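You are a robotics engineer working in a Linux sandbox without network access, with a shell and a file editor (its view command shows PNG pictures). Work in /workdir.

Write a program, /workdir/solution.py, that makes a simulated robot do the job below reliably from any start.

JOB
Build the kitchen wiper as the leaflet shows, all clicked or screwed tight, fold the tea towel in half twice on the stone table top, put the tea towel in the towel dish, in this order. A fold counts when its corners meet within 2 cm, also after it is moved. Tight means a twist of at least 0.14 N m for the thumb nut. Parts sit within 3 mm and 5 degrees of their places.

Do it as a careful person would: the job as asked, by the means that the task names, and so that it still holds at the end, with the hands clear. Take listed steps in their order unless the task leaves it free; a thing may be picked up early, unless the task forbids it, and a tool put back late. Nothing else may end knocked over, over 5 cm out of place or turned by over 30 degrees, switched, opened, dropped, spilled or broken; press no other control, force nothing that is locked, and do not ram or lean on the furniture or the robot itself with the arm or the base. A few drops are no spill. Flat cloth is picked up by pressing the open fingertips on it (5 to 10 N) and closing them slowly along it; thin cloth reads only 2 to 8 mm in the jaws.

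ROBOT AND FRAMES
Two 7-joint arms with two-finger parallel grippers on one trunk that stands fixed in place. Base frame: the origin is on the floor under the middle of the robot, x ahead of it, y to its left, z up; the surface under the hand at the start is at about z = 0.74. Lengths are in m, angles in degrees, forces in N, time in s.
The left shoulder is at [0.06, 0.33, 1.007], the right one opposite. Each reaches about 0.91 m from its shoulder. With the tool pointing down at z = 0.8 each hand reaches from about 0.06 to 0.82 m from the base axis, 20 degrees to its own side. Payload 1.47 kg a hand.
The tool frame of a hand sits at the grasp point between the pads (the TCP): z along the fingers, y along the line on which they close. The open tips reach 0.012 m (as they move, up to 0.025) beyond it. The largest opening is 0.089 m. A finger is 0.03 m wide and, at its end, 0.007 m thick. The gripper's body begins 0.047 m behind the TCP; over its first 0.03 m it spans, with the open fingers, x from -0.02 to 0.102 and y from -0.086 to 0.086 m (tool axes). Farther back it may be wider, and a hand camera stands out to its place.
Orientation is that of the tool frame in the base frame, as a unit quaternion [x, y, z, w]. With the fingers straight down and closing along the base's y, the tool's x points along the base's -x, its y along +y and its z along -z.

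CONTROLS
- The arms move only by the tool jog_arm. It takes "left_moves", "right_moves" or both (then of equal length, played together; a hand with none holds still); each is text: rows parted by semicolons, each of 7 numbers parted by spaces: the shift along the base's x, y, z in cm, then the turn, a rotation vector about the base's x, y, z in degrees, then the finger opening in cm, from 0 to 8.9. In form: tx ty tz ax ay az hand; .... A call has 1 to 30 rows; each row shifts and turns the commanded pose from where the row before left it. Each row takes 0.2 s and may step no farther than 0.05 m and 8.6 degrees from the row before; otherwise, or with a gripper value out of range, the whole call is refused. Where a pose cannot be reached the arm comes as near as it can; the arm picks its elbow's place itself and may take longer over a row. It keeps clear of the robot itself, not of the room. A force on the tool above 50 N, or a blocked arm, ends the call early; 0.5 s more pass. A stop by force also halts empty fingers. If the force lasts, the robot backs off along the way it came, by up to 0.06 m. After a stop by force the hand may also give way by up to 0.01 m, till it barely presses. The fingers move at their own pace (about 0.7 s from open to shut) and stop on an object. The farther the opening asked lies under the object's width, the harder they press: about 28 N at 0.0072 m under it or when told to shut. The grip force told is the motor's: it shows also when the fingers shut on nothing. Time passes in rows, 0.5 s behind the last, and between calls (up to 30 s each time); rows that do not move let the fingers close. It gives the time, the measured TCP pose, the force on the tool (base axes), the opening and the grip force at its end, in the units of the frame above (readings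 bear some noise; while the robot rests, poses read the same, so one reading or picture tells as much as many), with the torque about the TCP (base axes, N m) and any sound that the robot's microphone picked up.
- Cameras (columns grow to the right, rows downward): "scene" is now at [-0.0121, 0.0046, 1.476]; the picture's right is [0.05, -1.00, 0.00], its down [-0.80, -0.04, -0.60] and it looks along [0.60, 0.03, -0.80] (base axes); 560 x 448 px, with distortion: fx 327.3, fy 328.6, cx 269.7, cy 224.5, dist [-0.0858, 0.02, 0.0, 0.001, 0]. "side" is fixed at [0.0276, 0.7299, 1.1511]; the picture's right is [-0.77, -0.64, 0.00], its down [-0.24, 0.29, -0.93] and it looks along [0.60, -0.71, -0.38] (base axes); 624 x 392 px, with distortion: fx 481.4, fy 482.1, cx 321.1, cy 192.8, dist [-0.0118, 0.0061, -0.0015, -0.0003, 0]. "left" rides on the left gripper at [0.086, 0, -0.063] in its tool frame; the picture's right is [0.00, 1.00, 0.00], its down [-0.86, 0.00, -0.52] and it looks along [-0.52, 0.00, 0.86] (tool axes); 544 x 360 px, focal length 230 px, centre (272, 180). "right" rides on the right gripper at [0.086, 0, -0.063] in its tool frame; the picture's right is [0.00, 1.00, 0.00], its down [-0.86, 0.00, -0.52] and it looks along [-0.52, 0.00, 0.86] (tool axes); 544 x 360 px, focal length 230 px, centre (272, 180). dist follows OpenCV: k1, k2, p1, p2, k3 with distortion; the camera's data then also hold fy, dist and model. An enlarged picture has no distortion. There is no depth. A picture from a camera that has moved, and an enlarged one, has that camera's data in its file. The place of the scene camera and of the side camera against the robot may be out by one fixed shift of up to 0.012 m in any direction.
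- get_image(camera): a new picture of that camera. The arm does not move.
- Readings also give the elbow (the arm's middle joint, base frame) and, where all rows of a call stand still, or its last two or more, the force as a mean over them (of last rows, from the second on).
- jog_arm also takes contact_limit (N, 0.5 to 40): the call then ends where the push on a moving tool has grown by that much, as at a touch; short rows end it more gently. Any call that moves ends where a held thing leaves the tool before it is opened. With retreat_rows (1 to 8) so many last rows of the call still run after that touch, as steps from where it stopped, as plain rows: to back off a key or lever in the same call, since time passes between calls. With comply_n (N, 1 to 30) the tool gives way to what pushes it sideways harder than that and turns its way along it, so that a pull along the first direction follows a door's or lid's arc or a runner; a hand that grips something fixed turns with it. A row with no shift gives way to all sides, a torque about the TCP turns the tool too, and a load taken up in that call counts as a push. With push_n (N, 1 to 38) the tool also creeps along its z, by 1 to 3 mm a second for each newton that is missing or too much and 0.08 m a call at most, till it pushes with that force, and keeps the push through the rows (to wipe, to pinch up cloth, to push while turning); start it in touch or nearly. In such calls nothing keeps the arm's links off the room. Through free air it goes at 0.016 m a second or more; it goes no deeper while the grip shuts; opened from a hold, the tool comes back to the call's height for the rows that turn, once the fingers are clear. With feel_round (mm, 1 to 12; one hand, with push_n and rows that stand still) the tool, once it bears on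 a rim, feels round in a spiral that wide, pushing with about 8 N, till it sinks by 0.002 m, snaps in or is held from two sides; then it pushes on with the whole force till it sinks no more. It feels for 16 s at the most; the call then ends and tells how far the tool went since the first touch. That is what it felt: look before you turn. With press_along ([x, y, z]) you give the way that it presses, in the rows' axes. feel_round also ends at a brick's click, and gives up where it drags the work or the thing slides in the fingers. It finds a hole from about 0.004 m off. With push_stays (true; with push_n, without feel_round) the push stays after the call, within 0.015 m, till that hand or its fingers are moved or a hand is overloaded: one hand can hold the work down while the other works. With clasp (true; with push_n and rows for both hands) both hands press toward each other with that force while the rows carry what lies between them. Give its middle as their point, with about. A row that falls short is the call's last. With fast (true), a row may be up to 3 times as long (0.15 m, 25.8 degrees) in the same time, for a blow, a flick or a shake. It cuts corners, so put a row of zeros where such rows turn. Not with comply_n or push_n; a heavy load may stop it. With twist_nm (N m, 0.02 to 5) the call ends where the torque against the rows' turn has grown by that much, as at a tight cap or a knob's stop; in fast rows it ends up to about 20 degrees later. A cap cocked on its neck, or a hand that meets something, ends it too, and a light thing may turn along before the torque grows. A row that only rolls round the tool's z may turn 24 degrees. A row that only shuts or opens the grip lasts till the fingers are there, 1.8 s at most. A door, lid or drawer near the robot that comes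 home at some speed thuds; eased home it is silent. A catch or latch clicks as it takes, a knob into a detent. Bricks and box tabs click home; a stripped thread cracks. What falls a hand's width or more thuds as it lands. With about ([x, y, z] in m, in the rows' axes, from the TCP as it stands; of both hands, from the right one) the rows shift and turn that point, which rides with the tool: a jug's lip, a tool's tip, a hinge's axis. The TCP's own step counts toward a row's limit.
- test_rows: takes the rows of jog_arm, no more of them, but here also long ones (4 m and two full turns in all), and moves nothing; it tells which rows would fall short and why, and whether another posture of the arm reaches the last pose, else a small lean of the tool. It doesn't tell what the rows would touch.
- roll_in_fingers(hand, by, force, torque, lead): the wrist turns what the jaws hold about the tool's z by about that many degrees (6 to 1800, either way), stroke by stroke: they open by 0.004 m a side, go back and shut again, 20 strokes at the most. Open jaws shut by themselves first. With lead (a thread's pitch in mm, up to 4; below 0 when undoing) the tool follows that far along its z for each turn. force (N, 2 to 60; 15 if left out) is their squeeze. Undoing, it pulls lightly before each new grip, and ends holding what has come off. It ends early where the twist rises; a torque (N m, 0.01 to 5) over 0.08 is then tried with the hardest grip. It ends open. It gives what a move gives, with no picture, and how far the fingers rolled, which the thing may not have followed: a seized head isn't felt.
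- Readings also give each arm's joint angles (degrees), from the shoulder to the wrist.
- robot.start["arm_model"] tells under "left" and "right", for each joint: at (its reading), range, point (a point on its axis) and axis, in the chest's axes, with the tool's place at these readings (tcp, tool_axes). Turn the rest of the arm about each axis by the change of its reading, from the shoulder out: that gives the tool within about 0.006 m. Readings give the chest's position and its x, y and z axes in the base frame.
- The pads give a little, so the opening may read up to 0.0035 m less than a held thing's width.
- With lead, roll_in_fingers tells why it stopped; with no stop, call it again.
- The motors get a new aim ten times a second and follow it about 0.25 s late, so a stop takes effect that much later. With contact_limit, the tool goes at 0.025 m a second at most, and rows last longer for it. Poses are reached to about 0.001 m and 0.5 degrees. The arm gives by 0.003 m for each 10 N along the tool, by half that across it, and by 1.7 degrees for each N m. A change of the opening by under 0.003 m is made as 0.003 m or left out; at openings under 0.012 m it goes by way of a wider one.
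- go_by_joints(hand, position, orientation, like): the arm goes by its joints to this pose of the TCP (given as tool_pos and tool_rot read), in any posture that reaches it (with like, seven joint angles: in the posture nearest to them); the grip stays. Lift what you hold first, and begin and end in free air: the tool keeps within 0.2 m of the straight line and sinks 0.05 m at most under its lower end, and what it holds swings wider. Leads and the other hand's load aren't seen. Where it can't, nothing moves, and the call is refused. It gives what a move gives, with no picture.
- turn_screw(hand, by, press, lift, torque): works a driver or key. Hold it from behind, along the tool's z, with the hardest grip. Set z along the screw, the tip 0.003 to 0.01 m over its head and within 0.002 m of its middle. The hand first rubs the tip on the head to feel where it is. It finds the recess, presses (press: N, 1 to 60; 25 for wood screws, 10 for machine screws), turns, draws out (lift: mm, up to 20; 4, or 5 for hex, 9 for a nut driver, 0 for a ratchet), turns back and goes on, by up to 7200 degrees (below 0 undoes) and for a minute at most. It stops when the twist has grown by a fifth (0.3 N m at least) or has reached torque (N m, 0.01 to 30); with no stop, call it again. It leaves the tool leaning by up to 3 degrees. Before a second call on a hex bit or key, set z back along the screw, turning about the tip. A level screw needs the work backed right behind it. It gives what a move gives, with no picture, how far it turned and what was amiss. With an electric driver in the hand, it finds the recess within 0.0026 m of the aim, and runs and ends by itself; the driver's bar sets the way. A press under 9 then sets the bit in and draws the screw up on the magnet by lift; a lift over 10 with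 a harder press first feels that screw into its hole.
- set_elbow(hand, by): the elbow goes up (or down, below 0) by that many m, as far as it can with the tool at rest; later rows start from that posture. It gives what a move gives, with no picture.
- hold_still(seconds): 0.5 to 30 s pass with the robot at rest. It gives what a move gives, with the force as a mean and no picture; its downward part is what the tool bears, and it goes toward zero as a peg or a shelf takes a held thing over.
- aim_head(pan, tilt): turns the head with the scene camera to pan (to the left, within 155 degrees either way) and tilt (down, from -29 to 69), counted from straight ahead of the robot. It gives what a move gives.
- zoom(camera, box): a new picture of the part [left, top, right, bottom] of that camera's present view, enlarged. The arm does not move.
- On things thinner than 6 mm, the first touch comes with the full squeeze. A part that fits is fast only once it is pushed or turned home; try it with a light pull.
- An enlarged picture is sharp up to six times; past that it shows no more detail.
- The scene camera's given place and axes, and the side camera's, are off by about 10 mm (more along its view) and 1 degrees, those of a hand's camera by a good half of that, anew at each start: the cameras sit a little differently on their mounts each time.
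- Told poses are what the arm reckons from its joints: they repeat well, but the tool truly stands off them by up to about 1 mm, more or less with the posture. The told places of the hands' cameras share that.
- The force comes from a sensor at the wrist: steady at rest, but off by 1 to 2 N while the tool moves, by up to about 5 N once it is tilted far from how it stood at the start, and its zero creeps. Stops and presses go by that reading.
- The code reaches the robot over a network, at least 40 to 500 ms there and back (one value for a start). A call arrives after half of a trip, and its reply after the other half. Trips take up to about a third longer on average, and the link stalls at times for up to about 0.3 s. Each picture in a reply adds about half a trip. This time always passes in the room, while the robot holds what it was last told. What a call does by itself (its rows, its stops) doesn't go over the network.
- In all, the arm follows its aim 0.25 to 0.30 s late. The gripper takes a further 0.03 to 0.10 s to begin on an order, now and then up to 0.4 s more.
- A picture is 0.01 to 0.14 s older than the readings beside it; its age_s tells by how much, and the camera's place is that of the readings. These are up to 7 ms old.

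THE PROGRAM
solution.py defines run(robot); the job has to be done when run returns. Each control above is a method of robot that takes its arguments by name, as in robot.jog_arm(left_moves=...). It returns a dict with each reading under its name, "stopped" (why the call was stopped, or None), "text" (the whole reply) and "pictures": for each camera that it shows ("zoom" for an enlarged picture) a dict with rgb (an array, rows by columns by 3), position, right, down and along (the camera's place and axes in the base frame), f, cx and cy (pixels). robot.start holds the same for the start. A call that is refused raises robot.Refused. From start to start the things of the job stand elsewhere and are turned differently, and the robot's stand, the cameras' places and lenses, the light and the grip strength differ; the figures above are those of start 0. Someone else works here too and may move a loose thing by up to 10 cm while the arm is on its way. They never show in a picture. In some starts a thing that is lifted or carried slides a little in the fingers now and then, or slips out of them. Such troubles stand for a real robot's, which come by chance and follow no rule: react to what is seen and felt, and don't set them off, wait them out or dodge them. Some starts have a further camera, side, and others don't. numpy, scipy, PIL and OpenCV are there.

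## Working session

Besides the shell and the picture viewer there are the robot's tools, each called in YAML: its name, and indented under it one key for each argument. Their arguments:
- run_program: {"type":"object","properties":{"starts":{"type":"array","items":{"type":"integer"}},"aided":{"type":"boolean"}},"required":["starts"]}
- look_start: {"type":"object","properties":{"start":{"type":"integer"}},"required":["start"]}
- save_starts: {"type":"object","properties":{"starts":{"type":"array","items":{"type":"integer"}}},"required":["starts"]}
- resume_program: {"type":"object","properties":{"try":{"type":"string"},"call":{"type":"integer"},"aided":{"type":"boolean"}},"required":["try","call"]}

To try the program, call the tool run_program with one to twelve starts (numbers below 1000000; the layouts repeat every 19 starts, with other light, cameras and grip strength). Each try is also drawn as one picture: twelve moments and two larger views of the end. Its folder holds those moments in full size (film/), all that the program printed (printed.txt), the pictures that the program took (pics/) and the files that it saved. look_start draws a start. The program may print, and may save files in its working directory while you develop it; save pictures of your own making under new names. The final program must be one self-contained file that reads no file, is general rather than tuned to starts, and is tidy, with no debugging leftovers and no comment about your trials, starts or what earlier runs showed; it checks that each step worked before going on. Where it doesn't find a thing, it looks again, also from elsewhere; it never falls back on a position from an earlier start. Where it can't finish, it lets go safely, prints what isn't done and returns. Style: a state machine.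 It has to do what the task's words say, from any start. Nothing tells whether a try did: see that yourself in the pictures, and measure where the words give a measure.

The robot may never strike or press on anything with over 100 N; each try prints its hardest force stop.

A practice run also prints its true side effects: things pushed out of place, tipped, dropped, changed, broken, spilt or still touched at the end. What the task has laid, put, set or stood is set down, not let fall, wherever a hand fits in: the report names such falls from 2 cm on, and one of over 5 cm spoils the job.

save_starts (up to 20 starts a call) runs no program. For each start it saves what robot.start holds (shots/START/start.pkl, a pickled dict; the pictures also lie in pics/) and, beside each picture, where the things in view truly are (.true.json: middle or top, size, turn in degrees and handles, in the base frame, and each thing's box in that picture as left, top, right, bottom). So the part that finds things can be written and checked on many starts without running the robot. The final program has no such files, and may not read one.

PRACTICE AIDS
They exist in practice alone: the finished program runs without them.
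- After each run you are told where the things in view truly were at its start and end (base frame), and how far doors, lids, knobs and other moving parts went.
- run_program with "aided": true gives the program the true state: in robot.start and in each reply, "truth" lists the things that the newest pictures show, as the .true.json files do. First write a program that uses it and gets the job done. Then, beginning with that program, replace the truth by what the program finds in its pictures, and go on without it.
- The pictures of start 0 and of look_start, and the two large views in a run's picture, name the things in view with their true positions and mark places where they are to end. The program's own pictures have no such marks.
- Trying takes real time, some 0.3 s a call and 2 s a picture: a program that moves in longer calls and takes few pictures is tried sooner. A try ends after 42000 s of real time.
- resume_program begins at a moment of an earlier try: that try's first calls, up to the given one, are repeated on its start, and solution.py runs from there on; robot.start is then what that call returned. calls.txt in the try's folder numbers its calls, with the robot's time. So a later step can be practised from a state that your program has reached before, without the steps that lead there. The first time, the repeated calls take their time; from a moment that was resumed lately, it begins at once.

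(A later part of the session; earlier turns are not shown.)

run_program:
  starts: [0,1,2,3,4,5,7,9,13,14,17,18]
  aided: true

```text
start 0: the program crashed; ended at 264 s after 123 calls; force stops 0; side effects: wiper head on the floor; wiper lip on the floor; wiper bar on the floor; wiper handle on the floor; wiper button1 on the floor; wiper button2 on the floor; picture: runs/064_start0/film.png
truly, at the start (base frame, m): wiper head middle [0.528, 0.066, 0.757], turned -94.0 degrees; rubber strip middle [0.434, 0.007, 0.746], turned -94.0 degrees; clamp bar middle [0.619, 0.106, 0.744], turned -87.0 degrees; wiper handle middle [0.509, 0.285, 0.754], turned -90.0 degrees; black button middle [0.369, 0.381, 0.745], turned -173.0 degrees; black button middle [0.664, 0.275, 0.745], turned 106.0 degrees; black button middle [0.707, 0.175, 0.745], turned 51.0 degrees; black button middle [0.523, 0.363, 0.745], turned 169.0 degrees; thumb nut middle [0.752, 0.057, 0.746], turned -149.0 degrees; thumb nut middle [0.64, 0.366, 0.746], turned -103.0 degrees; grip pad middle [0.424, 0.201, 0.745], turned 94.0 degrees; grip pad middle [0.356, 0.295, 0.745], turned 170.0 degrees; hanging eyelet middle [0.541, 0.407, 0.749], turned 43.0 degrees; tea towel middle [0.564, -0.167, 0.753], its own corners [[0.527, -0.095, 0.741], [0.486, -0.145, 0.741], [0.627, -0.311, 0.741], [0.654, -0.108, 0.741]], 36% lying open; stone table top top [0.69, -0.05, 0.74], turned -90.0 degrees; towel dish top [0.526, -0.503, 0.744], turned -99.0 degrees
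truly, at the end (base frame, m): wiper head middle [0.365, 0.005, 0.012], turned -130.0 degrees; rubber strip middle [0.289, 0.039, 0.002], turned -92.0 degrees; clamp bar middle [0.262, 0.042, 0.027], turned -78.0 degrees; wiper handle middle [0.96, -0.167, 0.014], turned 32.0 degrees; black button middle [0.323, -0.166, 0.005], turned 48.0 degrees; black button middle [0.334, 0.097, 0.008], turned -111.0 degrees; black button middle [0.328, 0.067, 0.005], turned 48.0 degrees; black button middle [0.467, 0.344, 0.008], turned 64.0 degrees; thumb nut middle [0.246, 0.049, 0.034], turned 35.0 degrees; thumb nut middle [0.347, 0.11, 0.006], turned 60.0 degrees; grip pad middle [0.477, -0.081, 0.012], turned -31.0 degrees; grip pad middle [0.61, 0.006, 0.005], turned 96.0 degrees; hanging eyelet middle [0.271, 0.006, 0.02], turned 98.0 degrees; tea towel middle [0.564, -0.167, 0.753], its own corners [[0.527, -0.095, 0.741], [0.486, -0.145, 0.741], [0.627, -0.311, 0.741], [0.654, -0.108, 0.741]], 36% lying open; stone table top top [0.69, -0.05, 0.74], turned -90.0 degrees; towel dish top [0.526, -0.503, 0.744], turned -99.0 degrees
Traceback (most recent call last):
  File "solution.py", line 3206, in run
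    job.run()
    ~~~~~~~^^
  File "solution.py", line 2889, in run
    self.state = getattr(self, self.state.name.lower())()
                 ~~~~~~~~~~~~~~~~~~~~~~~~~~~~~~~~~~~~~~^^
  File "solution.py", line 3184, in g
    try: r=f(self)
           ~^^^^^^
  File "solution.py", line 2993, in look_at_towel
    folder.look()
    ~~~~~~~~~~~^^
  File "solution.py", line 2497, in look
    seen(self.body, cloth)
    ~~~~^^^^^^^^^^^^^^^^^^
  File "solution.py", line 3165, in seen
    cv2.line(im,P(k.pos),P(k.pos+0.02*k.short),(255,0,0),1); cv2.line(im,P(k.pos),P(k.pos+0.02*k.long),(0,0,255),1)
                                      ^^^^^^^
AttributeError: 'Corner' object has no attribute 'short'

start 1: the program crashed; ended at 277 s after 125 calls; force stops 0; side effects: wiper head on the floor; wiper bar on the floor; wiper button1 on the floor; wiper button2 on the floor; wiper button3 on the floor; wiper button4 on the floor; picture: runs/064_start1/film.png
truly, at the start (base frame, m): wiper head middle [0.579, 0.058, 0.757], turned -89.0 degrees; rubber strip middle [0.491, 0.081, 0.746], turned -91.0 degrees; clamp bar middle [0.764, 0.086, 0.744], turned 93.0 degrees; wiper handle middle [0.609, 0.285, 0.754], turned -90.0 degrees; black button middle [0.568, 0.351, 0.745], turned 80.0 degrees; black button middle [0.687, 0.191, 0.745], turned -49.0 degrees; black button middle [0.67, 0.437, 0.745], turned 49.0 degrees; black button middle [0.529, 0.427, 0.745], turned -136.0 degrees; thumb nut middle [0.712, -0.081, 0.746], turned -93.0 degrees; thumb nut middle [0.577, 0.416, 0.746], turned -127.0 degrees; grip pad middle [0.761, 0.407, 0.745], turned -36.0 degrees; grip pad middle [0.67, 0.031, 0.745], turned -132.0 degrees; hanging eyelet middle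 [0.651, 0.11, 0.749], turned -34.0 degrees; tea towel middle [0.695, -0.185, 0.755], its own corners [[0.647, -0.084, 0.741], [0.615, -0.155, 0.741], [0.759, -0.336, 0.741], [0.816, -0.156, 0.741]], 41% lying open; stone table top top [0.79, -0.05, 0.74], turned -90.0 degrees; towel dish top [0.683, -0.496, 0.744], turned -88.0 degrees
truly, at the end (base frame, m): 
Traceback (most recent call last):
  File "solution.py", line 3206, in run
    job.run()
    ~~~~~~~^^
  File "solution.py", line 2889, in run
    self.state = getattr(self, self.state.name.lower())()
                 ~~~~~~~~~~~~~~~~~~~~~~~~~~~~~~~~~~~~~~^^
  File "solution.py", line 3184, in g
    try: r=f(self)
           ~^^^^^^
  File "solution.py", line 2993, in look_at_towel
    folder.look()
    ~~~~~~~~~~~^^
  File "solution.py", line 2497, in look
    seen(self.body, cloth)
    ~~~~^^^^^^^^^^^^^^^^^^
  File "solution.py", line 3165, in seen
    cv2.line(im,P(k.pos),P(k.pos+0.02*k.short),(255,0,0),1); cv2.line(im,P(k.pos),P(k.pos+0.02*k.long),(0,0,255),1)
                                      ^^^^^^^
AttributeError: 'Corner' object has no attribute 'short'

start 2: the program crashed; ended at 238 s after 123 calls; force stops 0; side effects: wiper head on the floor; wiper lip on the floor; wiper bar on the floor; wiper handle on the floor; wiper button1 on the floor; wiper button3 on the floor; picture: runs/064_start2/film.png
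truly, at the start (base frame, m): wiper head middle [0.484, 0.056, 0.757], turned 83.0 degrees; rubber strip middle [0.411, 0.1, 0.746], turned -90.0 degrees; clamp bar middle [0.644, 0.097, 0.744], turned 95.0 degrees; wiper handle middle [0.502, 0.311, 0.754], turned -68.0 degrees; black button middle [0.343, 0.094, 0.745], turned 74.0 degrees; black button middle [0.417, 0.409, 0.745], turned -90.0 degrees; black button middle [0.667, 0.332, 0.745], turned 48.0 degrees; black button middle [0.608, 0.424, 0.745], turned 166.0 degrees; thumb nut middle [0.6, 0.47, 0.746], turned -180.0 degrees; thumb nut middle [0.352, 0.207, 0.746], turned -111.0 degrees; grip pad middle [0.655, 0.256, 0.745], turned -149.0 degrees; grip pad middle [0.577, 0.009, 0.745], turned 168.0 degrees; hanging eyelet middle [0.563, 0.517, 0.749], turned -21.0 degrees; tea towel middle [0.595, -0.185, 0.755], its own corners [[0.547, -0.084, 0.741], [0.515, -0.155, 0.741], [0.659, -0.336, 0.741], [0.716, -0.157, 0.741]], 41% lying open; stone table top top [0.69, -0.05, 0.74], turned -90.0 degrees; towel dish top [0.607, -0.492, 0.744], turned -104.0 degrees
truly, at the end (base frame, m): 
Traceback (most recent call last):
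  File "solution.py", line 3206, in run
    job.run()
    ~~~~~~~^^
  File "solution.py", line 2889, in run
    self.state = getattr(self, self.state.name.lower())()
                 ~~~~~~~~~~~~~~~~~~~~~~~~~~~~~~~~~~~~~~^^
  File "solution.py", line 3184, in g
    try: r=f(self)
           ~^^^^^^
  File "solution.py", line 2993, in look_at_towel
    folder.look()
    ~~~~~~~~~~~^^
  File "solution.py", line 2497, in look
    seen(self.body, cloth)
    ~~~~^^^^^^^^^^^^^^^^^^
  File "solution.py", line 3165, in seen
    cv2.line(im,P(k.pos),P(k.pos+0.02*k.short),(255,0,0),1); cv2.line(im,P(k.pos),P(k.pos+0.02*k.long),(0,0,255),1)
                                      ^^^^^^^
AttributeError: 'Corner' object has no attribute 'short'

start 3: the program crashed; ended at 254 s after 123 calls; force stops 0; side effects: wiper bar on the floor; wiper handle on the floor; wiper button4 on the floor; wiper eyelet on the floor; wiper bar was dropped, not set down; wiper lip was dropped, not set down; picture: runs/064_start3/film.png
truly, at the start (base frame, m): wiper head middle [0.421, 0.115, 0.757], turned -90.0 degrees; rubber strip middle [0.361, 0.15, 0.746], turned -90.0 degrees; clamp bar middle [0.574, 0.152, 0.744], turned -82.0 degrees; wiper handle middle [0.456, 0.377, 0.754], turned -86.0 degrees; black button middle [0.368, 0.477, 0.745], turned 75.0 degrees; black button middle [0.509, 0.242, 0.745], turned -174.0 degrees; black button middle [0.687, 0.379, 0.745], turned 129.0 degrees; black button middle [0.308, 0.106, 0.745], turned 1.0 degrees; thumb nut middle [0.638, 0.428, 0.746], turned 131.0 degrees; thumb nut middle [0.637, 0.216, 0.746], turned -91.0 degrees; grip pad middle [0.708, 0.172, 0.745], turned 66.0 degrees; grip pad middle [0.476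, 0.072, 0.745], turned 89.0 degrees; hanging eyelet middle [0.56, 0.54, 0.749], turned -153.0 degrees; tea towel middle [0.55, -0.116, 0.755], its own corners [[0.525, -0.025, 0.741], [0.486, -0.098, 0.741], [0.62, -0.236, 0.741], [0.649, -0.071, 0.741]], 37% lying open; stone table top top [0.64, 0.0, 0.74], turned -90.0 degrees; towel dish top [0.527, -0.444, 0.744], turned -98.0 degrees
truly, at the end (base frame, m): wiper head middle [0.191, 0.028, 0.07], turned -88.0 degrees; rubber strip middle [0.183, -0.05, 0.052], turned -121.0 degrees; clamp bar middle [0.359, 0.04, 0.004], turned -57.0 degrees; wiper handle middle [0.201, 0.403, 0.014], turned -29.0 degrees; black button middle [0.222, -0.069, 0.054], turned -119.0 degrees; black button middle [0.16, 0.061, 0.054], turned -142.0 degrees; black button middle [0.145, 0.061, 0.054], turned 98.0 degrees; black button middle [0.336, 0.144, 0.008], turned 162.0 degrees; thumb nut middle [0.191, 0.033, 0.076], turned -24.0 degrees; thumb nut middle [0.649, 0.126, 0.746], turned -102.0 degrees; grip pad middle [0.151, 0.086, 0.051], turned -55.0 degrees; grip pad middle [0.192, 0.029, 0.065], turned 51.0 degrees; hanging eyelet middle [0.668, 0.22, 0.009], turned 151.0 degrees; tea towel middle [0.55, -0.116, 0.755], its own corners [[0.525, -0.025, 0.741], [0.486, -0.098, 0.741], [0.62, -0.236, 0.741], [0.649, -0.071, 0.741]], 37% lying open; stone table top top [0.64, 0.0, 0.74], turned -90.0 degrees; towel dish top [0.527, -0.444, 0.744], turned -98.0 degrees
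Traceback (most recent call last):
  File "solution.py", line 3206, in run
    job.run()
    ~~~~~~~^^
  File "solution.py", line 2889, in run
    self.state = getattr(self, self.state.name.lower())()
                 ~~~~~~~~~~~~~~~~~~~~~~~~~~~~~~~~~~~~~~^^
  File "solution.py", line 3184, in g
    try: r=f(self)
           ~^^^^^^
  File "solution.py", line 2993, in look_at_towel
    folder.look()
    ~~~~~~~~~~~^^
  File "solution.py", line 2497, in look
    seen(self.body, cloth)
    ~~~~^^^^^^^^^^^^^^^^^^
  File "solution.py", line 3165, in seen
    cv2.line(im,P(k.pos),P(k.pos+0.02*k.short),(255,0,0),1); cv2.line(im,P(k.pos),P(k.pos+0.02*k.long),(0,0,255),1)
                                      ^^^^^^^
AttributeError: 'Corner' object has no attribute 'short'

start 4: the program crashed; ended at 277 s after 123 calls; force stops 0; side effects: wiper head on the floor; wiper lip on the floor; wiper bar on the floor; wiper handle on the floor; wiper button1 on the floor; wiper button2 on the floor; picture: runs/064_start4/film.png
truly, at the start (base frame, m): wiper head middle [0.558, 0.114, 0.757], turned -83.0 degrees; rubber strip middle [0.426, 0.118, 0.746], turned -89.0 degrees; clamp bar middle [0.715, 0.243, 0.744], turned 83.0 degrees; wiper handle middle [0.553, 0.381, 0.754], turned -79.0 degrees; black button middle [0.571, 0.474, 0.745], turned 122.0 degrees; black button middle [0.578, 0.556, 0.745], turned 140.0 degrees; black button middle [0.473, 0.282, 0.745], turned -49.0 degrees; black button middle [0.816, 0.242, 0.745], turned 91.0 degrees; thumb nut middle [0.778, 0.163, 0.746], turned 134.0 degrees; thumb nut middle [0.641, 0.158, 0.746], turned -105.0 degrees; grip pad middle [0.721, 0.058, 0.745], turned 46.0 degrees; grip pad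 middle [0.641, -0.015, 0.745], turned 100.0 degrees; hanging eyelet middle [0.531, 0.555, 0.749], turned 177.0 degrees; tea towel middle [0.654, -0.125, 0.755], its own corners [[0.601, -0.039, 0.741], [0.57, -0.086, 0.741], [0.709, -0.267, 0.741], [0.703, -0.141, 0.759]], 38% lying open; stone table top top [0.74, 0.0, 0.74], turned -90.0 degrees; towel dish top [0.697, -0.456, 0.744], turned -106.0 degrees
truly, at the end (base frame, m): 
Traceback (most recent call last):
  File "solution.py", line 3206, in run
    job.run()
    ~~~~~~~^^
  File "solution.py", line 2889, in run
    self.state = getattr(self, self.state.name.lower())()
                 ~~~~~~~~~~~~~~~~~~~~~~~~~~~~~~~~~~~~~~^^
  File "solution.py", line 3184, in g
    try: r=f(self)
           ~^^^^^^
  File "solution.py", line 2993, in look_at_towel
    folder.look()
    ~~~~~~~~~~~^^
  File "solution.py", line 2497, in look
    seen(self.body, cloth)
    ~~~~^^^^^^^^^^^^^^^^^^
  File "solution.py", line 3165, in seen
    cv2.line(im,P(k.pos),P(k.pos+0.02*k.short),(255,0,0),1); cv2.line(im,P(k.pos),P(k.pos+0.02*k.long),(0,0,255),1)
                                      ^^^^^^^
AttributeError: 'Corner' object has no attribute 'short'

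start 5: the program crashed; ended at 253 s after 123 calls; force stops 0; side effects: wiper head on the floor; wiper lip on the floor; wiper bar on the floor; wiper handle on the floor; wiper button1 on the floor; wiper button2 on the floor; picture: runs/064_start5/film.png
truly, at the start (base frame, m): wiper head middle [0.446, 0.073, 0.757], turned -94.0 degrees; rubber strip middle [0.345, -0.047, 0.746], turned -75.0 degrees; clamp bar middle [0.598, 0.036, 0.744], turned -81.0 degrees; wiper handle middle [0.428, 0.288, 0.754], turned -88.0 degrees; black button middle [0.367, 0.421, 0.745], turned -46.0 degrees; black button middle [0.341, 0.124, 0.745], turned -37.0 degrees; black button middle [0.694, 0.105, 0.745], turned -165.0 degrees; black button middle [0.59, 0.402, 0.745], turned 100.0 degrees; thumb nut middle [0.66, 0.146, 0.746], turned -90.0 degrees; thumb nut middle [0.637, 0.356, 0.746], turned -6.0 degrees; grip pad middle [0.51, 0.056, 0.745], turned 51.0 degrees; grip pad middle [0.68, 0.033, 0.745], turned -161.0 degrees; hanging eyelet middle [0.55, 0.412, 0.749], turned 122.0 degrees; tea towel middle [0.612, -0.17, 0.754], its own corners [[0.564, -0.081, 0.741], [0.553, -0.192, 0.744], [0.633, -0.351, 0.741], [0.732, -0.162, 0.741]], 42% lying open; stone table top top [0.64, -0.05, 0.74], turned -90.0 degrees; towel dish top [0.6, -0.483, 0.744], turned -89.0 degrees
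truly, at the end (base frame, m): 
Traceback (most recent call last):
  File "solution.py", line 3206, in run
    job.run()
    ~~~~~~~^^
  File "solution.py", line 2889, in run
    self.state = getattr(self, self.state.name.lower())()
                 ~~~~~~~~~~~~~~~~~~~~~~~~~~~~~~~~~~~~~~^^
  File "solution.py", line 3184, in g
    try: r=f(self)
           ~^^^^^^
  File "solution.py", line 2993, in look_at_towel
    folder.look()
    ~~~~~~~~~~~^^
  File "solution.py", line 2497, in look
    seen(self.body, cloth)
    ~~~~^^^^^^^^^^^^^^^^^^
  File "solution.py", line 3165, in seen
    cv2.line(im,P(k.pos),P(k.pos+0.02*k.short),(255,0,0),1); cv2.line(im,P(k.pos),P(k.pos+0.02*k.long),(0,0,255),1)
                                      ^^^^^^^
AttributeError: 'Corner' object has no attribute 'short'

start 7: the program crashed; ended at 270 s after 127 calls; force stops 0; side effects: wiper head on the floor; wiper lip on the floor; wiper bar on the floor; wiper handle on the floor; wiper button1 on the floor; wiper button2 on the floor; picture: runs/064_start7/film.png
truly, at the start (base frame, m): wiper head middle [0.52, -0.029, 0.757], turned -94.0 degrees; rubber strip middle [0.443, -0.21, 0.746], turned -87.0 degrees; clamp bar middle [0.647, -0.012, 0.744], turned 82.0 degrees; wiper handle middle [0.562, 0.199, 0.754], turned -71.0 degrees; black button middle [0.751, 0.202, 0.745], turned 143.0 degrees; black button middle [0.7, 0.334, 0.745], turned -82.0 degrees; black button middle [0.74, 0.166, 0.745], turned 11.0 degrees; black button middle [0.35, 0.061, 0.745], turned 160.0 degrees; thumb nut middle [0.395, 0.18, 0.746], turned -156.0 degrees; thumb nut middle [0.725, 0.29, 0.746], turned 53.0 degrees; grip pad middle [0.412, 0.096, 0.745],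 turned 39.0 degrees; grip pad middle [0.745, -0.141, 0.745], turned -175.0 degrees; hanging eyelet middle [0.73, 0.051, 0.749], turned -124.0 degrees; tea towel middle [0.595, -0.285, 0.755], its own corners [[0.547, -0.184, 0.741], [0.515, -0.255, 0.741], [0.659, -0.436, 0.741], [0.716, -0.257, 0.741]], 41% lying open; stone table top top [0.69, -0.15, 0.74], turned -90.0 degrees; towel dish top [0.607, -0.598, 0.744], turned -81.0 degrees
truly, at the end (base frame, m): 
Traceback (most recent call last):
  File "solution.py", line 3206, in run
    job.run()
    ~~~~~~~^^
  File "solution.py", line 2889, in run
    self.state = getattr(self, self.state.name.lower())()
                 ~~~~~~~~~~~~~~~~~~~~~~~~~~~~~~~~~~~~~~^^
  File "solution.py", line 3184, in g
    try: r=f(self)
           ~^^^^^^
  File "solution.py", line 2993, in look_at_towel
    folder.look()
    ~~~~~~~~~~~^^
  File "solution.py", line 2497, in look
    seen(self.body, cloth)
    ~~~~^^^^^^^^^^^^^^^^^^
  File "solution.py", line 3165, in seen
    cv2.line(im,P(k.pos),P(k.pos+0.02*k.short),(255,0,0),1); cv2.line(im,P(k.pos),P(k.pos+0.02*k.long),(0,0,255),1)
                                      ^^^^^^^
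AttributeError: 'Corner' object has no attribute 'short'

start 9: the program crashed; ended at 287 s after 123 calls; force stops 0; side effects: wiper head on the floor; wiper lip on the floor; wiper handle on the floor; wiper button1 on the floor; wiper button2 on the floor; wiper button3 on the floor; picture: runs/064_start9/film.png
truly, at the start (base frame, m): wiper head middle [0.526, -0.05, 0.757], turned -93.0 degrees; rubber strip middle [0.461, 0.0, 0.746], turned -90.0 degrees; clamp bar middle [0.763, -0.115, 0.744], turned 22.0 degrees; wiper handle middle [0.52, 0.289, 0.754], turned 19.0 degrees; black button middle [0.421, 0.147, 0.745], turned 153.0 degrees; black button middle [0.415, 0.192, 0.745], turned 102.0 degrees; black button middle [0.601, -0.056, 0.745], turned 106.0 degrees; black button middle [0.637, 0.082, 0.745], turned -97.0 degrees; thumb nut middle [0.741, 0.029, 0.746], turned 137.0 degrees; thumb nut middle [0.398, 0.056, 0.746], turned -14.0 degrees; grip pad middle [0.701, 0.247, 0.745], turned 154.0 degrees; grip pad middle [0.641, -0.012, 0.745], turned 147.0 degrees; hanging eyelet middle [0.761, 0.23, 0.749], turned 116.0 degrees; tea towel middle [0.645, -0.285, 0.755], its own corners [[0.597, -0.184, 0.741], [0.565, -0.255, 0.741], [0.709, -0.436, 0.741], [0.766, -0.257, 0.741]], 41% lying open; stone table top top [0.74, -0.15, 0.74], turned -90.0 degrees; towel dish top [0.63, -0.602, 0.744], turned -74.0 degrees
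truly, at the end (base frame, m): wiper head middle [0.299, 0.029, 0.017], turned -85.0 degrees; rubber strip middle [0.872, -0.502, 0.006], turned 90.0 degrees; clamp bar middle [0.188, -0.007, 0.05], turned 90.0 degrees; wiper handle middle [0.34, 0.19, 0.014], turned 57.0 degrees; black button middle [0.225, 0.012, 0.005], turned 67.0 degrees; black button middle [0.864, -0.179, 0.005], turned 92.0 degrees; black button middle [0.389, 0.051, 0.005], turned -42.0 degrees; black button middle [0.224, -0.069, 0.008], turned -84.0 degrees; thumb nut middle [-0.439, -1.274, 0.006], turned 171.0 degrees; thumb nut middle [0.24, -0.421, 0.01], turned -41.0 degrees; grip pad middle [0.314, 0.066, 0.011], turned 87.0 degrees; grip pad middle [0.54, -0.224, 0.012], turned 101.0 degrees; hanging eyelet middle [0.292, 0.029, 0.016], turned 102.0 degrees; tea towel middle [0.645, -0.285, 0.755], its own corners [[0.597, -0.184, 0.741], [0.565, -0.255, 0.741], [0.709, -0.436, 0.741], [0.766, -0.257, 0.741]], 41% lying open; stone table top top [0.74, -0.15, 0.74], turned -90.0 degrees; towel dish top [0.63, -0.602, 0.744], turned -74.0 degrees
Traceback (most recent call last):
  File "solution.py", line 3206, in run
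    job.run()
    ~~~~~~~^^
  File "solution.py", line 2889, in run
    self.state = getattr(self, self.state.name.lower())()
                 ~~~~~~~~~~~~~~~~~~~~~~~~~~~~~~~~~~~~~~^^
  File "solution.py", line 3184, in g
    try: r=f(self)
           ~^^^^^^
  File "solution.py", line 2993, in look_at_towel
    folder.look()
    ~~~~~~~~~~~^^
  File "solution.py", line 2497, in look
    seen(self.body, cloth)
    ~~~~^^^^^^^^^^^^^^^^^^
  File "solution.py", line 3165, in seen
    cv2.line(im,P(k.pos),P(k.pos+0.02*k.short),(255,0,0),1); cv2.line(im,P(k.pos),P(k.pos+0.02*k.long),(0,0,255),1)
                                      ^^^^^^^
AttributeError: 'Corner' object has no attribute 'short'

start 13: the program crashed; ended at 246 s after 123 calls; force stops 0; side effects: wiper head on the floor; wiper lip on the floor; wiper bar on the floor; wiper handle on the floor; wiper button1 on the floor; wiper button2 on the floor; picture: runs/064_start13/film.png
truly, at the start (base frame, m): wiper head middle [0.536, 0.095, 0.757], turned -95.0 degrees; rubber strip middle [0.454, 0.058, 0.746], turned -91.0 degrees; clamp bar middle [0.7, 0.147, 0.744], turned -168.0 degrees; wiper handle middle [0.557, 0.32, 0.754], turned -83.0 degrees; black button middle [0.418, 0.393, 0.745], turned 112.0 degrees; black button middle [0.73, 0.373, 0.745], turned -111.0 degrees; black button middle [0.416, 0.357, 0.745], turned -175.0 degrees; black button middle [0.621, 0.501, 0.745], turned 100.0 degrees; thumb nut middle [0.573, 0.426, 0.746], turned 149.0 degrees; thumb nut middle [0.737, 0.291, 0.746], turned 125.0 degrees; grip pad middle [0.412, 0.311, 0.745], turned 80.0 degrees; grip pad middle [0.816, 0.255, 0.745], turned 139.0 degrees; hanging eyelet middle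 [0.638, 0.042, 0.749], turned -109.0 degrees; tea towel middle [0.63, -0.157, 0.754], its own corners [[0.586, -0.056, 0.741], [0.545, -0.115, 0.741], [0.702, -0.298, 0.741], [0.687, -0.162, 0.767]], 40% lying open; stone table top top [0.74, -0.05, 0.74], turned -90.0 degrees; towel dish top [0.592, -0.456, 0.744], turned -92.0 degrees
truly, at the end (base frame, m): wiper head middle [0.334, 0.062, 0.017], turned -96.0 degrees; rubber strip middle [0.419, 0.065, 0.006], turned 81.0 degrees; clamp bar middle [0.295, 0.049, 0.038], turned 137.0 degrees; wiper handle middle [0.275, 0.112, 0.017], turned 164.0 degrees; black button middle [0.249, 0.022, 0.006], turned -49.0 degrees; black button middle [0.261, -0.496, 0.005], turned -128.0 degrees; black button middle [0.398, -0.098, 0.008], turned -158.0 degrees; black button middle [0.974, 0.773, 0.005], turned -124.0 degrees; thumb nut middle [0.281, 0.028, 0.01], turned 50.0 degrees; thumb nut middle [0.217, -0.06, 0.006], turned 15.0 degrees; grip pad middle [0.209, 0.046, 0.051], turned -157.0 degrees; grip pad middle [0.331, 0.161, 0.017], turned 177.0 degrees; hanging eyelet middle [1.09, 0.475, 0.009], turned 12.0 degrees; tea towel middle [0.63, -0.157, 0.754], its own corners [[0.586, -0.056, 0.741], [0.545, -0.115, 0.741], [0.702, -0.298, 0.741], [0.687, -0.162, 0.767]], 40% lying open; stone table top top [0.74, -0.05, 0.74], turned -90.0 degrees; towel dish top [0.592, -0.456, 0.744], turned -92.0 degrees
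Traceback (most recent call last):
  File "solution.py", line 3206, in run
    job.run()
    ~~~~~~~^^
  File "solution.py", line 2889, in run
    self.state = getattr(self, self.state.name.lower())()
                 ~~~~~~~~~~~~~~~~~~~~~~~~~~~~~~~~~~~~~~^^
  File "solution.py", line 3184, in g
    try: r=f(self)
           ~^^^^^^
  File "solution.py", line 2993, in look_at_towel
    folder.look()
    ~~~~~~~~~~~^^
  File "solution.py", line 2497, in look
    seen(self.body, cloth)
    ~~~~^^^^^^^^^^^^^^^^^^
  File "solution.py", line 3165, in seen
    cv2.line(im,P(k.pos),P(k.pos+0.02*k.short),(255,0,0),1); cv2.line(im,P(k.pos),P(k.pos+0.02*k.long),(0,0,255),1)
                                      ^^^^^^^
AttributeError: 'Corner' object has no attribute 'short'

start 14: the program crashed; ended at 239 s after 124 calls; force stops 0; side effects: wiper head on the floor; wiper lip on the floor; wiper bar on the floor; wiper handle on the floor; wiper button1 on the floor; wiper button2 on the floor; picture: runs/064_start14/film.png
truly, at the start (base frame, m): wiper head middle [0.782, 0.277, 0.757], turned -88.0 degrees; rubber strip middle [0.465, 0.025, 0.746], turned 105.0 degrees; clamp bar middle [0.723, 0.192, 0.744], turned -90.0 degrees; wiper handle middle [0.591, 0.414, 0.754], turned -81.0 degrees; black button middle [0.625, 0.271, 0.745], turned 41.0 degrees; black button middle [0.422, 0.289, 0.745], turned 121.0 degrees; black button middle [0.679, 0.501, 0.745], turned -62.0 degrees; black button middle [0.666, 0.099, 0.745], turned -141.0 degrees; thumb nut middle [0.569, 0.546, 0.746], turned 12.0 degrees; thumb nut middle [0.63, 0.199, 0.746], turned -63.0 degrees; grip pad middle [0.525, 0.201, 0.745], turned -157.0 degrees; grip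 pad middle [0.575, 0.278, 0.745], turned -162.0 degrees; hanging eyelet middle [0.51, 0.271, 0.749], turned -108.0 degrees; tea towel middle [0.645, -0.085, 0.755], its own corners [[0.597, 0.016, 0.741], [0.565, -0.055, 0.741], [0.709, -0.236, 0.741], [0.766, -0.057, 0.741]], 41% lying open; stone table top top [0.74, 0.05, 0.74], turned -90.0 degrees; towel dish top [0.616, -0.408, 0.744], turned -95.0 degrees
truly, at the end (base frame, m): 
Traceback (most recent call last):
  File "solution.py", line 3206, in run
    job.run()
    ~~~~~~~^^
  File "solution.py", line 2889, in run
    self.state = getattr(self, self.state.name.lower())()
                 ~~~~~~~~~~~~~~~~~~~~~~~~~~~~~~~~~~~~~~^^
  File "solution.py", line 3184, in g
    try: r=f(self)
           ~^^^^^^
  File "solution.py", line 2993, in look_at_towel
    folder.look()
    ~~~~~~~~~~~^^
  File "solution.py", line 2497, in look
    seen(self.body, cloth)
    ~~~~^^^^^^^^^^^^^^^^^^
  File "solution.py", line 3165, in seen
    cv2.line(im,P(k.pos),P(k.pos+0.02*k.short),(255,0,0),1); cv2.line(im,P(k.pos),P(k.pos+0.02*k.long),(0,0,255),1)
                                      ^^^^^^^
AttributeError: 'Corner' object has no attribute 'short'

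start 17: the program crashed; ended at 272 s after 124 calls; force stops 0; side effects: wiper head on the floor; wiper lip on the floor; wiper bar on the floor; wiper button1 on the floor; wiper button2 on the floor; wiper button3 on the floor; picture: runs/064_start17/film.png
truly, at the start (base frame, m): wiper head middle [0.533, 0.084, 0.757], turned -95.0 degrees; rubber strip middle [0.441, 0.094, 0.746], turned -89.0 degrees; clamp bar middle [0.703, 0.062, 0.744], turned -114.0 degrees; wiper handle middle [0.553, 0.305, 0.754], turned -82.0 degrees; black button middle [0.712, 0.372, 0.745], turned -157.0 degrees; black button middle [0.762, 0.218, 0.745], turned 35.0 degrees; black button middle [0.821, 0.209, 0.745], turned 80.0 degrees; black button middle [0.826, 0.156, 0.745], turned 148.0 degrees; thumb nut middle [0.822, 0.274, 0.746], turned -89.0 degrees; thumb nut middle [0.413, 0.293, 0.746], turned 79.0 degrees; grip pad middle [0.398, 0.244, 0.745], turned -171.0 degrees; grip pad middle [0.864, -0.004, 0.745], turned 90.0 degrees; hanging eyelet middle [0.718, 0.208, 0.749], turned -105.0 degrees; tea towel middle [0.623, -0.177, 0.756], its own corners [[0.587, -0.095, 0.741], [0.547, -0.157, 0.755], [0.71, -0.285, 0.741], [0.751, -0.141, 0.741]], 36% lying open; stone table top top [0.74, -0.05, 0.74], turned -90.0 degrees; towel dish top [0.659, -0.486, 0.744], turned -77.0 degrees
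truly, at the end (base frame, m): 
Traceback (most recent call last):
  File "solution.py", line 3206, in run
    job.run()
    ~~~~~~~^^
  File "solution.py", line 2889, in run
    self.state = getattr(self, self.state.name.lower())()
                 ~~~~~~~~~~~~~~~~~~~~~~~~~~~~~~~~~~~~~~^^
  File "solution.py", line 3184, in g
    try: r=f(self)
           ~^^^^^^
  File "solution.py", line 2993, in look_at_towel
    folder.look()
    ~~~~~~~~~~~^^
  File "solution.py", line 2497, in look
    seen(self.body, cloth)
    ~~~~^^^^^^^^^^^^^^^^^^
  File "solution.py", line 3165, in seen
    cv2.line(im,P(k.pos),P(k.pos+0.02*k.short),(255,0,0),1); cv2.line(im,P(k.pos),P(k.pos+0.02*k.long),(0,0,255),1)
                                      ^^^^^^^
AttributeError: 'Corner' object has no attribute 'short'

start 18: the program crashed; ended at 254 s after 124 calls; force stops 0; side effects: wiper head on the floor; wiper lip on the floor; wiper bar on the floor; wiper handle on the floor; wiper button1 on the floor; wiper bar was dropped, not set down; picture: runs/064_start18/film.png
truly, at the start (base frame, m): wiper head middle [0.462, 0.137, 0.757], turned -94.0 degrees; rubber strip middle [0.362, 0.084, 0.746], turned -98.0 degrees; clamp bar middle [0.626, 0.127, 0.744], turned -95.0 degrees; wiper handle middle [0.365, 0.358, 0.754], turned 83.0 degrees; black button middle [0.534, 0.505, 0.745], turned -64.0 degrees; black button middle [0.322, 0.524, 0.745], turned -104.0 degrees; black button middle [0.703, 0.374, 0.745], turned -15.0 degrees; black button middle [0.705, 0.239, 0.745], turned -72.0 degrees; thumb nut middle [0.45, 0.553, 0.746], turned -97.0 degrees; thumb nut middle [0.445, 0.444, 0.746], turned 38.0 degrees; grip pad middle [0.376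, 0.277, 0.745], turned -169.0 degrees; grip pad middle [0.69, 0.176, 0.745], turned -177.0 degrees; hanging eyelet middle [0.7, 0.306, 0.749], turned -42.0 degrees; tea towel middle [0.559, -0.119, 0.754], its own corners [[0.511, -0.022, 0.741], [0.471, -0.084, 0.741], [0.634, -0.244, 0.742], [0.639, -0.157, 0.769]], 41% lying open; stone table top top [0.64, 0.0, 0.74], turned -90.0 degrees; towel dish top [0.569, -0.433, 0.744], turned -93.0 degrees
truly, at the end (base frame, m): wiper head middle [0.298, 0.003, 0.027], turned -104.0 degrees; rubber strip middle [0.352, -0.064, 0.006], turned 127.0 degrees; clamp bar middle [0.387, 0.022, 0.017], turned -45.0 degrees; wiper handle middle [0.51, -0.073, 0.014], turned 24.0 degrees; black button middle [0.108, 0.109, 0.008], turned -108.0 degrees; black button middle [0.223, 0.027, 0.051], turned -13.0 degrees; black button middle [0.194, 0.03, 0.071], turned -67.0 degrees; black button middle [0.183, 0.058, 0.051], turned 179.0 degrees; thumb nut middle [0.182, -0.026, 0.052], turned 130.0 degrees; thumb nut middle [0.157, 0.035, 0.055], turned -26.0 degrees; grip pad middle [0.194, 0.031, 0.051], turned 133.0 degrees; grip pad middle [0.194, 0.031, 0.061], turned 126.0 degrees; hanging eyelet middle [0.63, 0.355, 0.749], turned -34.0 degrees; tea towel middle [0.559, -0.119, 0.754], its own corners [[0.511, -0.022, 0.741], [0.471, -0.084, 0.741], [0.634, -0.244, 0.742], [0.639, -0.157, 0.769]], 41% lying open; stone table top top [0.64, 0.0, 0.74], turned -90.0 degrees; towel dish top [0.569, -0.433, 0.744], turned -93.0 degrees
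Traceback (most recent call last):
  File "solution.py", line 3206, in run
    job.run()
    ~~~~~~~^^
  File "solution.py", line 2889, in run
    self.state = getattr(self, self.state.name.lower())()
                 ~~~~~~~~~~~~~~~~~~~~~~~~~~~~~~~~~~~~~~^^
  File "solution.py", line 3184, in g
    try: r=f(self)
           ~^^^^^^
  File "solution.py", line 2993, in look_at_towel
    folder.look()
    ~~~~~~~~~~~^^
  File "solution.py", line 2497, in look
    seen(self.body, cloth)
    ~~~~^^^^^^^^^^^^^^^^^^
  File "solution.py", line 3165, in seen
    cv2.line(im,P(k.pos),P(k.pos+0.02*k.short),(255,0,0),1); cv2.line(im,P(k.pos),P(k.pos+0.02*k.long),(0,0,255),1)
                                      ^^^^^^^
AttributeError: 'Corner' object has no attribute 'short'
```

```bash
cd /workdir/dev; ls; cat mk.sh; cat xj.py; cat xo.py; cat xk.py; wc -l p*.py
```

```text
g1.pkl
g2.pkl
geo.pkl
geo1.py
geo2.py
geo3.py
geo4.py
kin.py
lg.sh
lib.py
mk.sh
mont.py
old4
p0_head.py
p1_motion.py
p2_vision.py
p3_parts.py
p4_bench.py
p5_hands.py
p6_wiper.py
p70_cloth.py
p71_towel.py
p72_fold.py
p8_survey.py
p9_job.py
res.sh
sub.py
sumry.sh
t_a.py
t_b.py
t_c.py
t_cl.py
t_d.py
t_d2.py
t_det.py
t_dish.py
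t_e.py
t_env.py
t_f.py
t_ff.py
t_g.py
t_geo.py
t_h.py
t_h2.py
t_h3.py
t_i.py
t_j.py
t_k.py
t_lay.py
t_site.py
t_sp.py
t_tw0.py
t_tw1.py
x1.py
x2.py
x3.py
x4.py
x5.py
x6.py
x7.py
x8.py
x_base.py
xdev.py
xe.py
xh.py
xj.py
xk.py
xl.py
xo.py
xs.py
xt.py
#!/bin/bash
# mk.sh files... ; CK=path embeds a checkpoint
cd /workdir/dev; cat p[0-9]*.py "$@" > ../solution.py
if [ $# -gt 0 ]; then if [ -n "$CK" ]; then echo "CK='$(base64 -w0 /workdir/runs/$CK)'" >> ../solution.py; else echo "CK=None" >> ../solution.py; fi; fi
python3 -m py_compile ../solution.py
import traceback
SHOT=[0]
def corners(b):
    t=truth(b,'tea towel')
    return (np.array(t[0]['own_corners']),t[0]) if t else (None,None)
def shot(b,tag):
    if not SHOTS: return
    SHOT[0]+=1; cam='side' if 'side' in b.robot.start['pictures'] and SHOTS=='side' else 'scene'
    v=View(b.call('get_image',camera=cam)['pictures'][cam]); c,t=corners(b)
    if c is not None: log('CORNERS',tag,((c-[0,0,0.74])*1000).round().astype(int).tolist(),'tip',(tip_of(b.right.pose)*1000-[0,0,740]).round(),b.right.width)
    p=np.mean([a.pose.pos for a in b.arms if a.holds_something] or [b.right.pose.pos],axis=0)
    if c is not None: p=(p+c.mean(axis=0))/2
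    u=v.project(p); w=min(0.25*v.focal/v.camera.local(p)[2],v.size[1]/1.6-1); h=w*.8
    u=np.clip(u,[w,h],v.size-[w,h]); pic=b.call('zoom',camera=cam,box=[round(u[0]-w),round(u[1]-h),round(u[0]+w),round(u[1]+h)])['pictures']['zoom']
    cv2.imwrite('s%02d_%s.png'%(SHOT[0],tag),cv2.resize(np.asarray(pic['rgb'])[...,2::-1],(480,384),interpolation=cv2.INTER_AREA))
def gaps(b,tag,haul):
    if 'truth' not in b.robot.start: return
    b.call('get_image',camera='scene'); c,t=corners(b); tip=tip_of(b.right.pose); d=truth(b,'towel dish')
    if c is None: return
    D=max(np.linalg.norm(p-q) for p in c for q in c)
    log('LAY',tag,'max %.0f'%(D*1000),'ahead',((c-tip)@heading(haul.course)*1000).round(),'side',((c-tip)@heading(haul.course+90)*1000).round(),'z',((c[:,2]-0.74)*1000).round(),b.right.width,d and d[0].get('top',d[0].get('centre'))[:2])
def seen(b,cl):
    SHOT[0]+=1; pl=cl.plan; im=np.clip(pl.raw*200,0,255).astype(np.uint8); im[~pl.seen]=0
    for q in pl.pixels(cl.outline[::2]).round().astype(int): im[q[1],q[0]]=(255,255,0)
    P=lambda p:tuple(pl.pixels(p).round().astype(int).tolist())
    for k in cl.corners:
        cv2.line(im,P(k.pos),P(k.pos+0.02*k.short),(255,0,0),1); cv2.line(im,P(k.pos),P(k.pos+0.02*k.long),(0,0,255),1)
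    c,t=corners(b); txt='%.2f '%cl.lies_open
    if t:
        for i,q in enumerate(c): cv2.circle(im,P(q),2,[(255,0,0),(0,255,255),(0,0,255),(255,0,255)][i],-1)
        D=lambda i,j:round(1000*np.linalg.norm(c[i]-c[j])); d=[D(0,1),D(2,3),D(1,2),D(0,3),D(0,2),D(1,3)]
        log('RESULT seen',cl.middle[:2].round(3),'open %.2f/%.2f'%(cl.lies_open,t['lies_open']),'merits',[(round(float(k.merit),2),round(1000*distance(k.pos,cl.outline[cl.nearest(k.pos)]),1)) for k in cl.corners],'edges',len(cl.edges),'true',d,'top',round(t['top_z']*1000-740)); txt+=str(d)
    np.savez_compressed('s%02d_plan.npz'%SHOT[0],raw=np.clip(pl.raw*160,0,255).astype(np.uint8),colour=np.clip(pl.colour*160,0,255).astype(np.uint8),seen=pl.seen,mask=cl.mask,low=pl.low,z=pl.z,true=c if t else 0)
    for k in cl.bends: cv2.circle(im,P(k.pos),4,(255,128,0),1)
    m=np.array(P(cl.middle)); h=240; im=np.pad(im,((h,h),(h,h),(0,0)))[m[1]+20:m[1]+2*h-20,m[0]:m[0]+2*h]
    im=np.ascontiguousarray(im[::-1,::-1]); cv2.putText(im,txt,(4,434),0,0.5,(255,0,0),1); cv2.imwrite('s%02d_seen.png'%SHOT[0],im[...,::-1])
def _wrap(name):
    f=getattr(Job,name)
    def g(self):
        if name in CKS and hasattr(self.body,'count'):
            keep=self.folder.fingers.cloth; self.folder.fingers.cloth=None; save(self,self.body,name); self.folder.fingers.cloth=keep
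        log('STATE',name,self.builder.step,self.part.kind.name if self.part and name in('shift_part','take_part') else '')
        if name==STOP[0]:
            STOP[1]-=1
            if STOP[1]<0: return State.DONE
        try: r=f(self)
        except Setback as e:
            log('SETBACK',e)
            if STOP[2]: shot(self.body,'setback'); print(e); return State.DONE
            raise
        if name in('survey','recover'): report(self.body,self.bench)
        return r
    setattr(Job,name,g)
CKS=('plan','recover','look_at_towel','set_wiper_aside','find_dish')
for _s in State:
    if hasattr(Job,_s.name.lower()) and _s.name!='GIVE_UP': _wrap(_s.name.lower())
def run(robot):
    job=load(CK,robot) if CK else Job(robot)
    if CK:
        job.state=State[job.state.name]
        if not hasattr(job.bench,'left_end') or job.bench.left_end is None: job.bench.left_end=0.62
        if not isinstance(job.bench.dish,Part): job.bench.dish=Part(DISH,Frame.level(at_height(job.bench.dish.mean(axis=0),TABLE_Z)))
        if not hasattr(job,'folder'): job.folder=Folder(job.hands)
        for a,b in ((job,Job.__new__(Job)),(job.folder,Folder(job.hands))):
            for k,v in b.__dict__.items(): a.__dict__.setdefault(k,v)
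        job.__dict__.setdefault('towel_looks',0); job.__dict__.setdefault('wiper_is_aside',(FIRST or job.state.name) in ('FIND_DISH','LOOK_AT_TOWEL'))
        if FIRST: job.state=State[FIRST]
    job.run()
def views(b,tag):
    """pictures of the held towel from the other hand"""
    L=b.left; tip=tip_of(b.right.pose); y=yaw_and_lean(b.right.pose)[0]
    SHOT[0]+=1; pic=b.call('get_image',camera='right')['pictures']['right']
    cv2.imwrite('s%02d_%s.png'%(SHOT[0],tag),cv2.resize(np.asarray(pic['rgb'])[...,2::-1],(544,360),interpolation=cv2.INTER_AREA))
SHOTS=False; DRAW=False; STOP=['fold_crosswise',0,False]; FIRST=None; MAX_TOWEL_LOOKS=13
def _skip(self):
    """dev: throw the parts off the table instead of building"""
    b,H=self.bench,self.hands; b.parts.append(b.work); b.work=None
    todo=sorted(b.parts,key=lambda p:p.middle[0])
    for p in todo+todo:
        if not any(p is q for q in b.parts): continue
        try:
            g=self.builder.fetching_grasp(p); a=g.arm
            H.go(a,g.tool.raised(HOVER),min(g.opening+0.006,0.089)); a.move(g.tool.raised(0.001),step=0.015); a.stay(opening=0.0)
            yaw=a.azimuth([0.2,0,0])+a.roll(g.tool) if p.kind.is_round else None
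            if yaw is None:
                y0=yaw_and_lean(g.tool)[0]; long=p.frame.yaw+(90 if p.kind is HANDLE else 0)
                yaw=min((y0+wrap(90-long,180)+k for k in (0,180)),key=lambda y:abs(a.roll(tool_frame([0.2,0,0.85],y))-180))
            a.move(a.within_reach(a.aim.raised(0.09)),b.leaflet.kept_away(a.within_reach(a.aim.raised(0.09))),tool_frame([max(b.front-0.1,0.19),0.03,0.85],yaw)); a.stay(opening=0.06)
            b.parts=[q for q in b.parts if q is not p]
            if a.is_contorted or not a.has_arrived(): H.park(a)
        except Setback as e:
            log('skip',p.kind.name,e)
            for a in self.body.arms: H.get_clear(a); H.park(a)
    self.builder.step=len(SEATS); b.work=Part(WORK_KINDS[-1],Frame.level([b.front+0.2,b.left_end-0.22,TABLE_Z],0))
    self.wiper_is_aside=True
    return State.FIND_DISH
Job.plan=_skip
   101 p0_head.py
   255 p1_motion.py
   248 p2_vision.py
   415 p3_parts.py
   213 p4_bench.py
   252 p5_hands.py
   331 p6_wiper.py
   168 p70_cloth.py
   450 p71_towel.py
   350 p72_fold.py
    79 p8_survey.py
   223 p9_job.py
  3085 total
```

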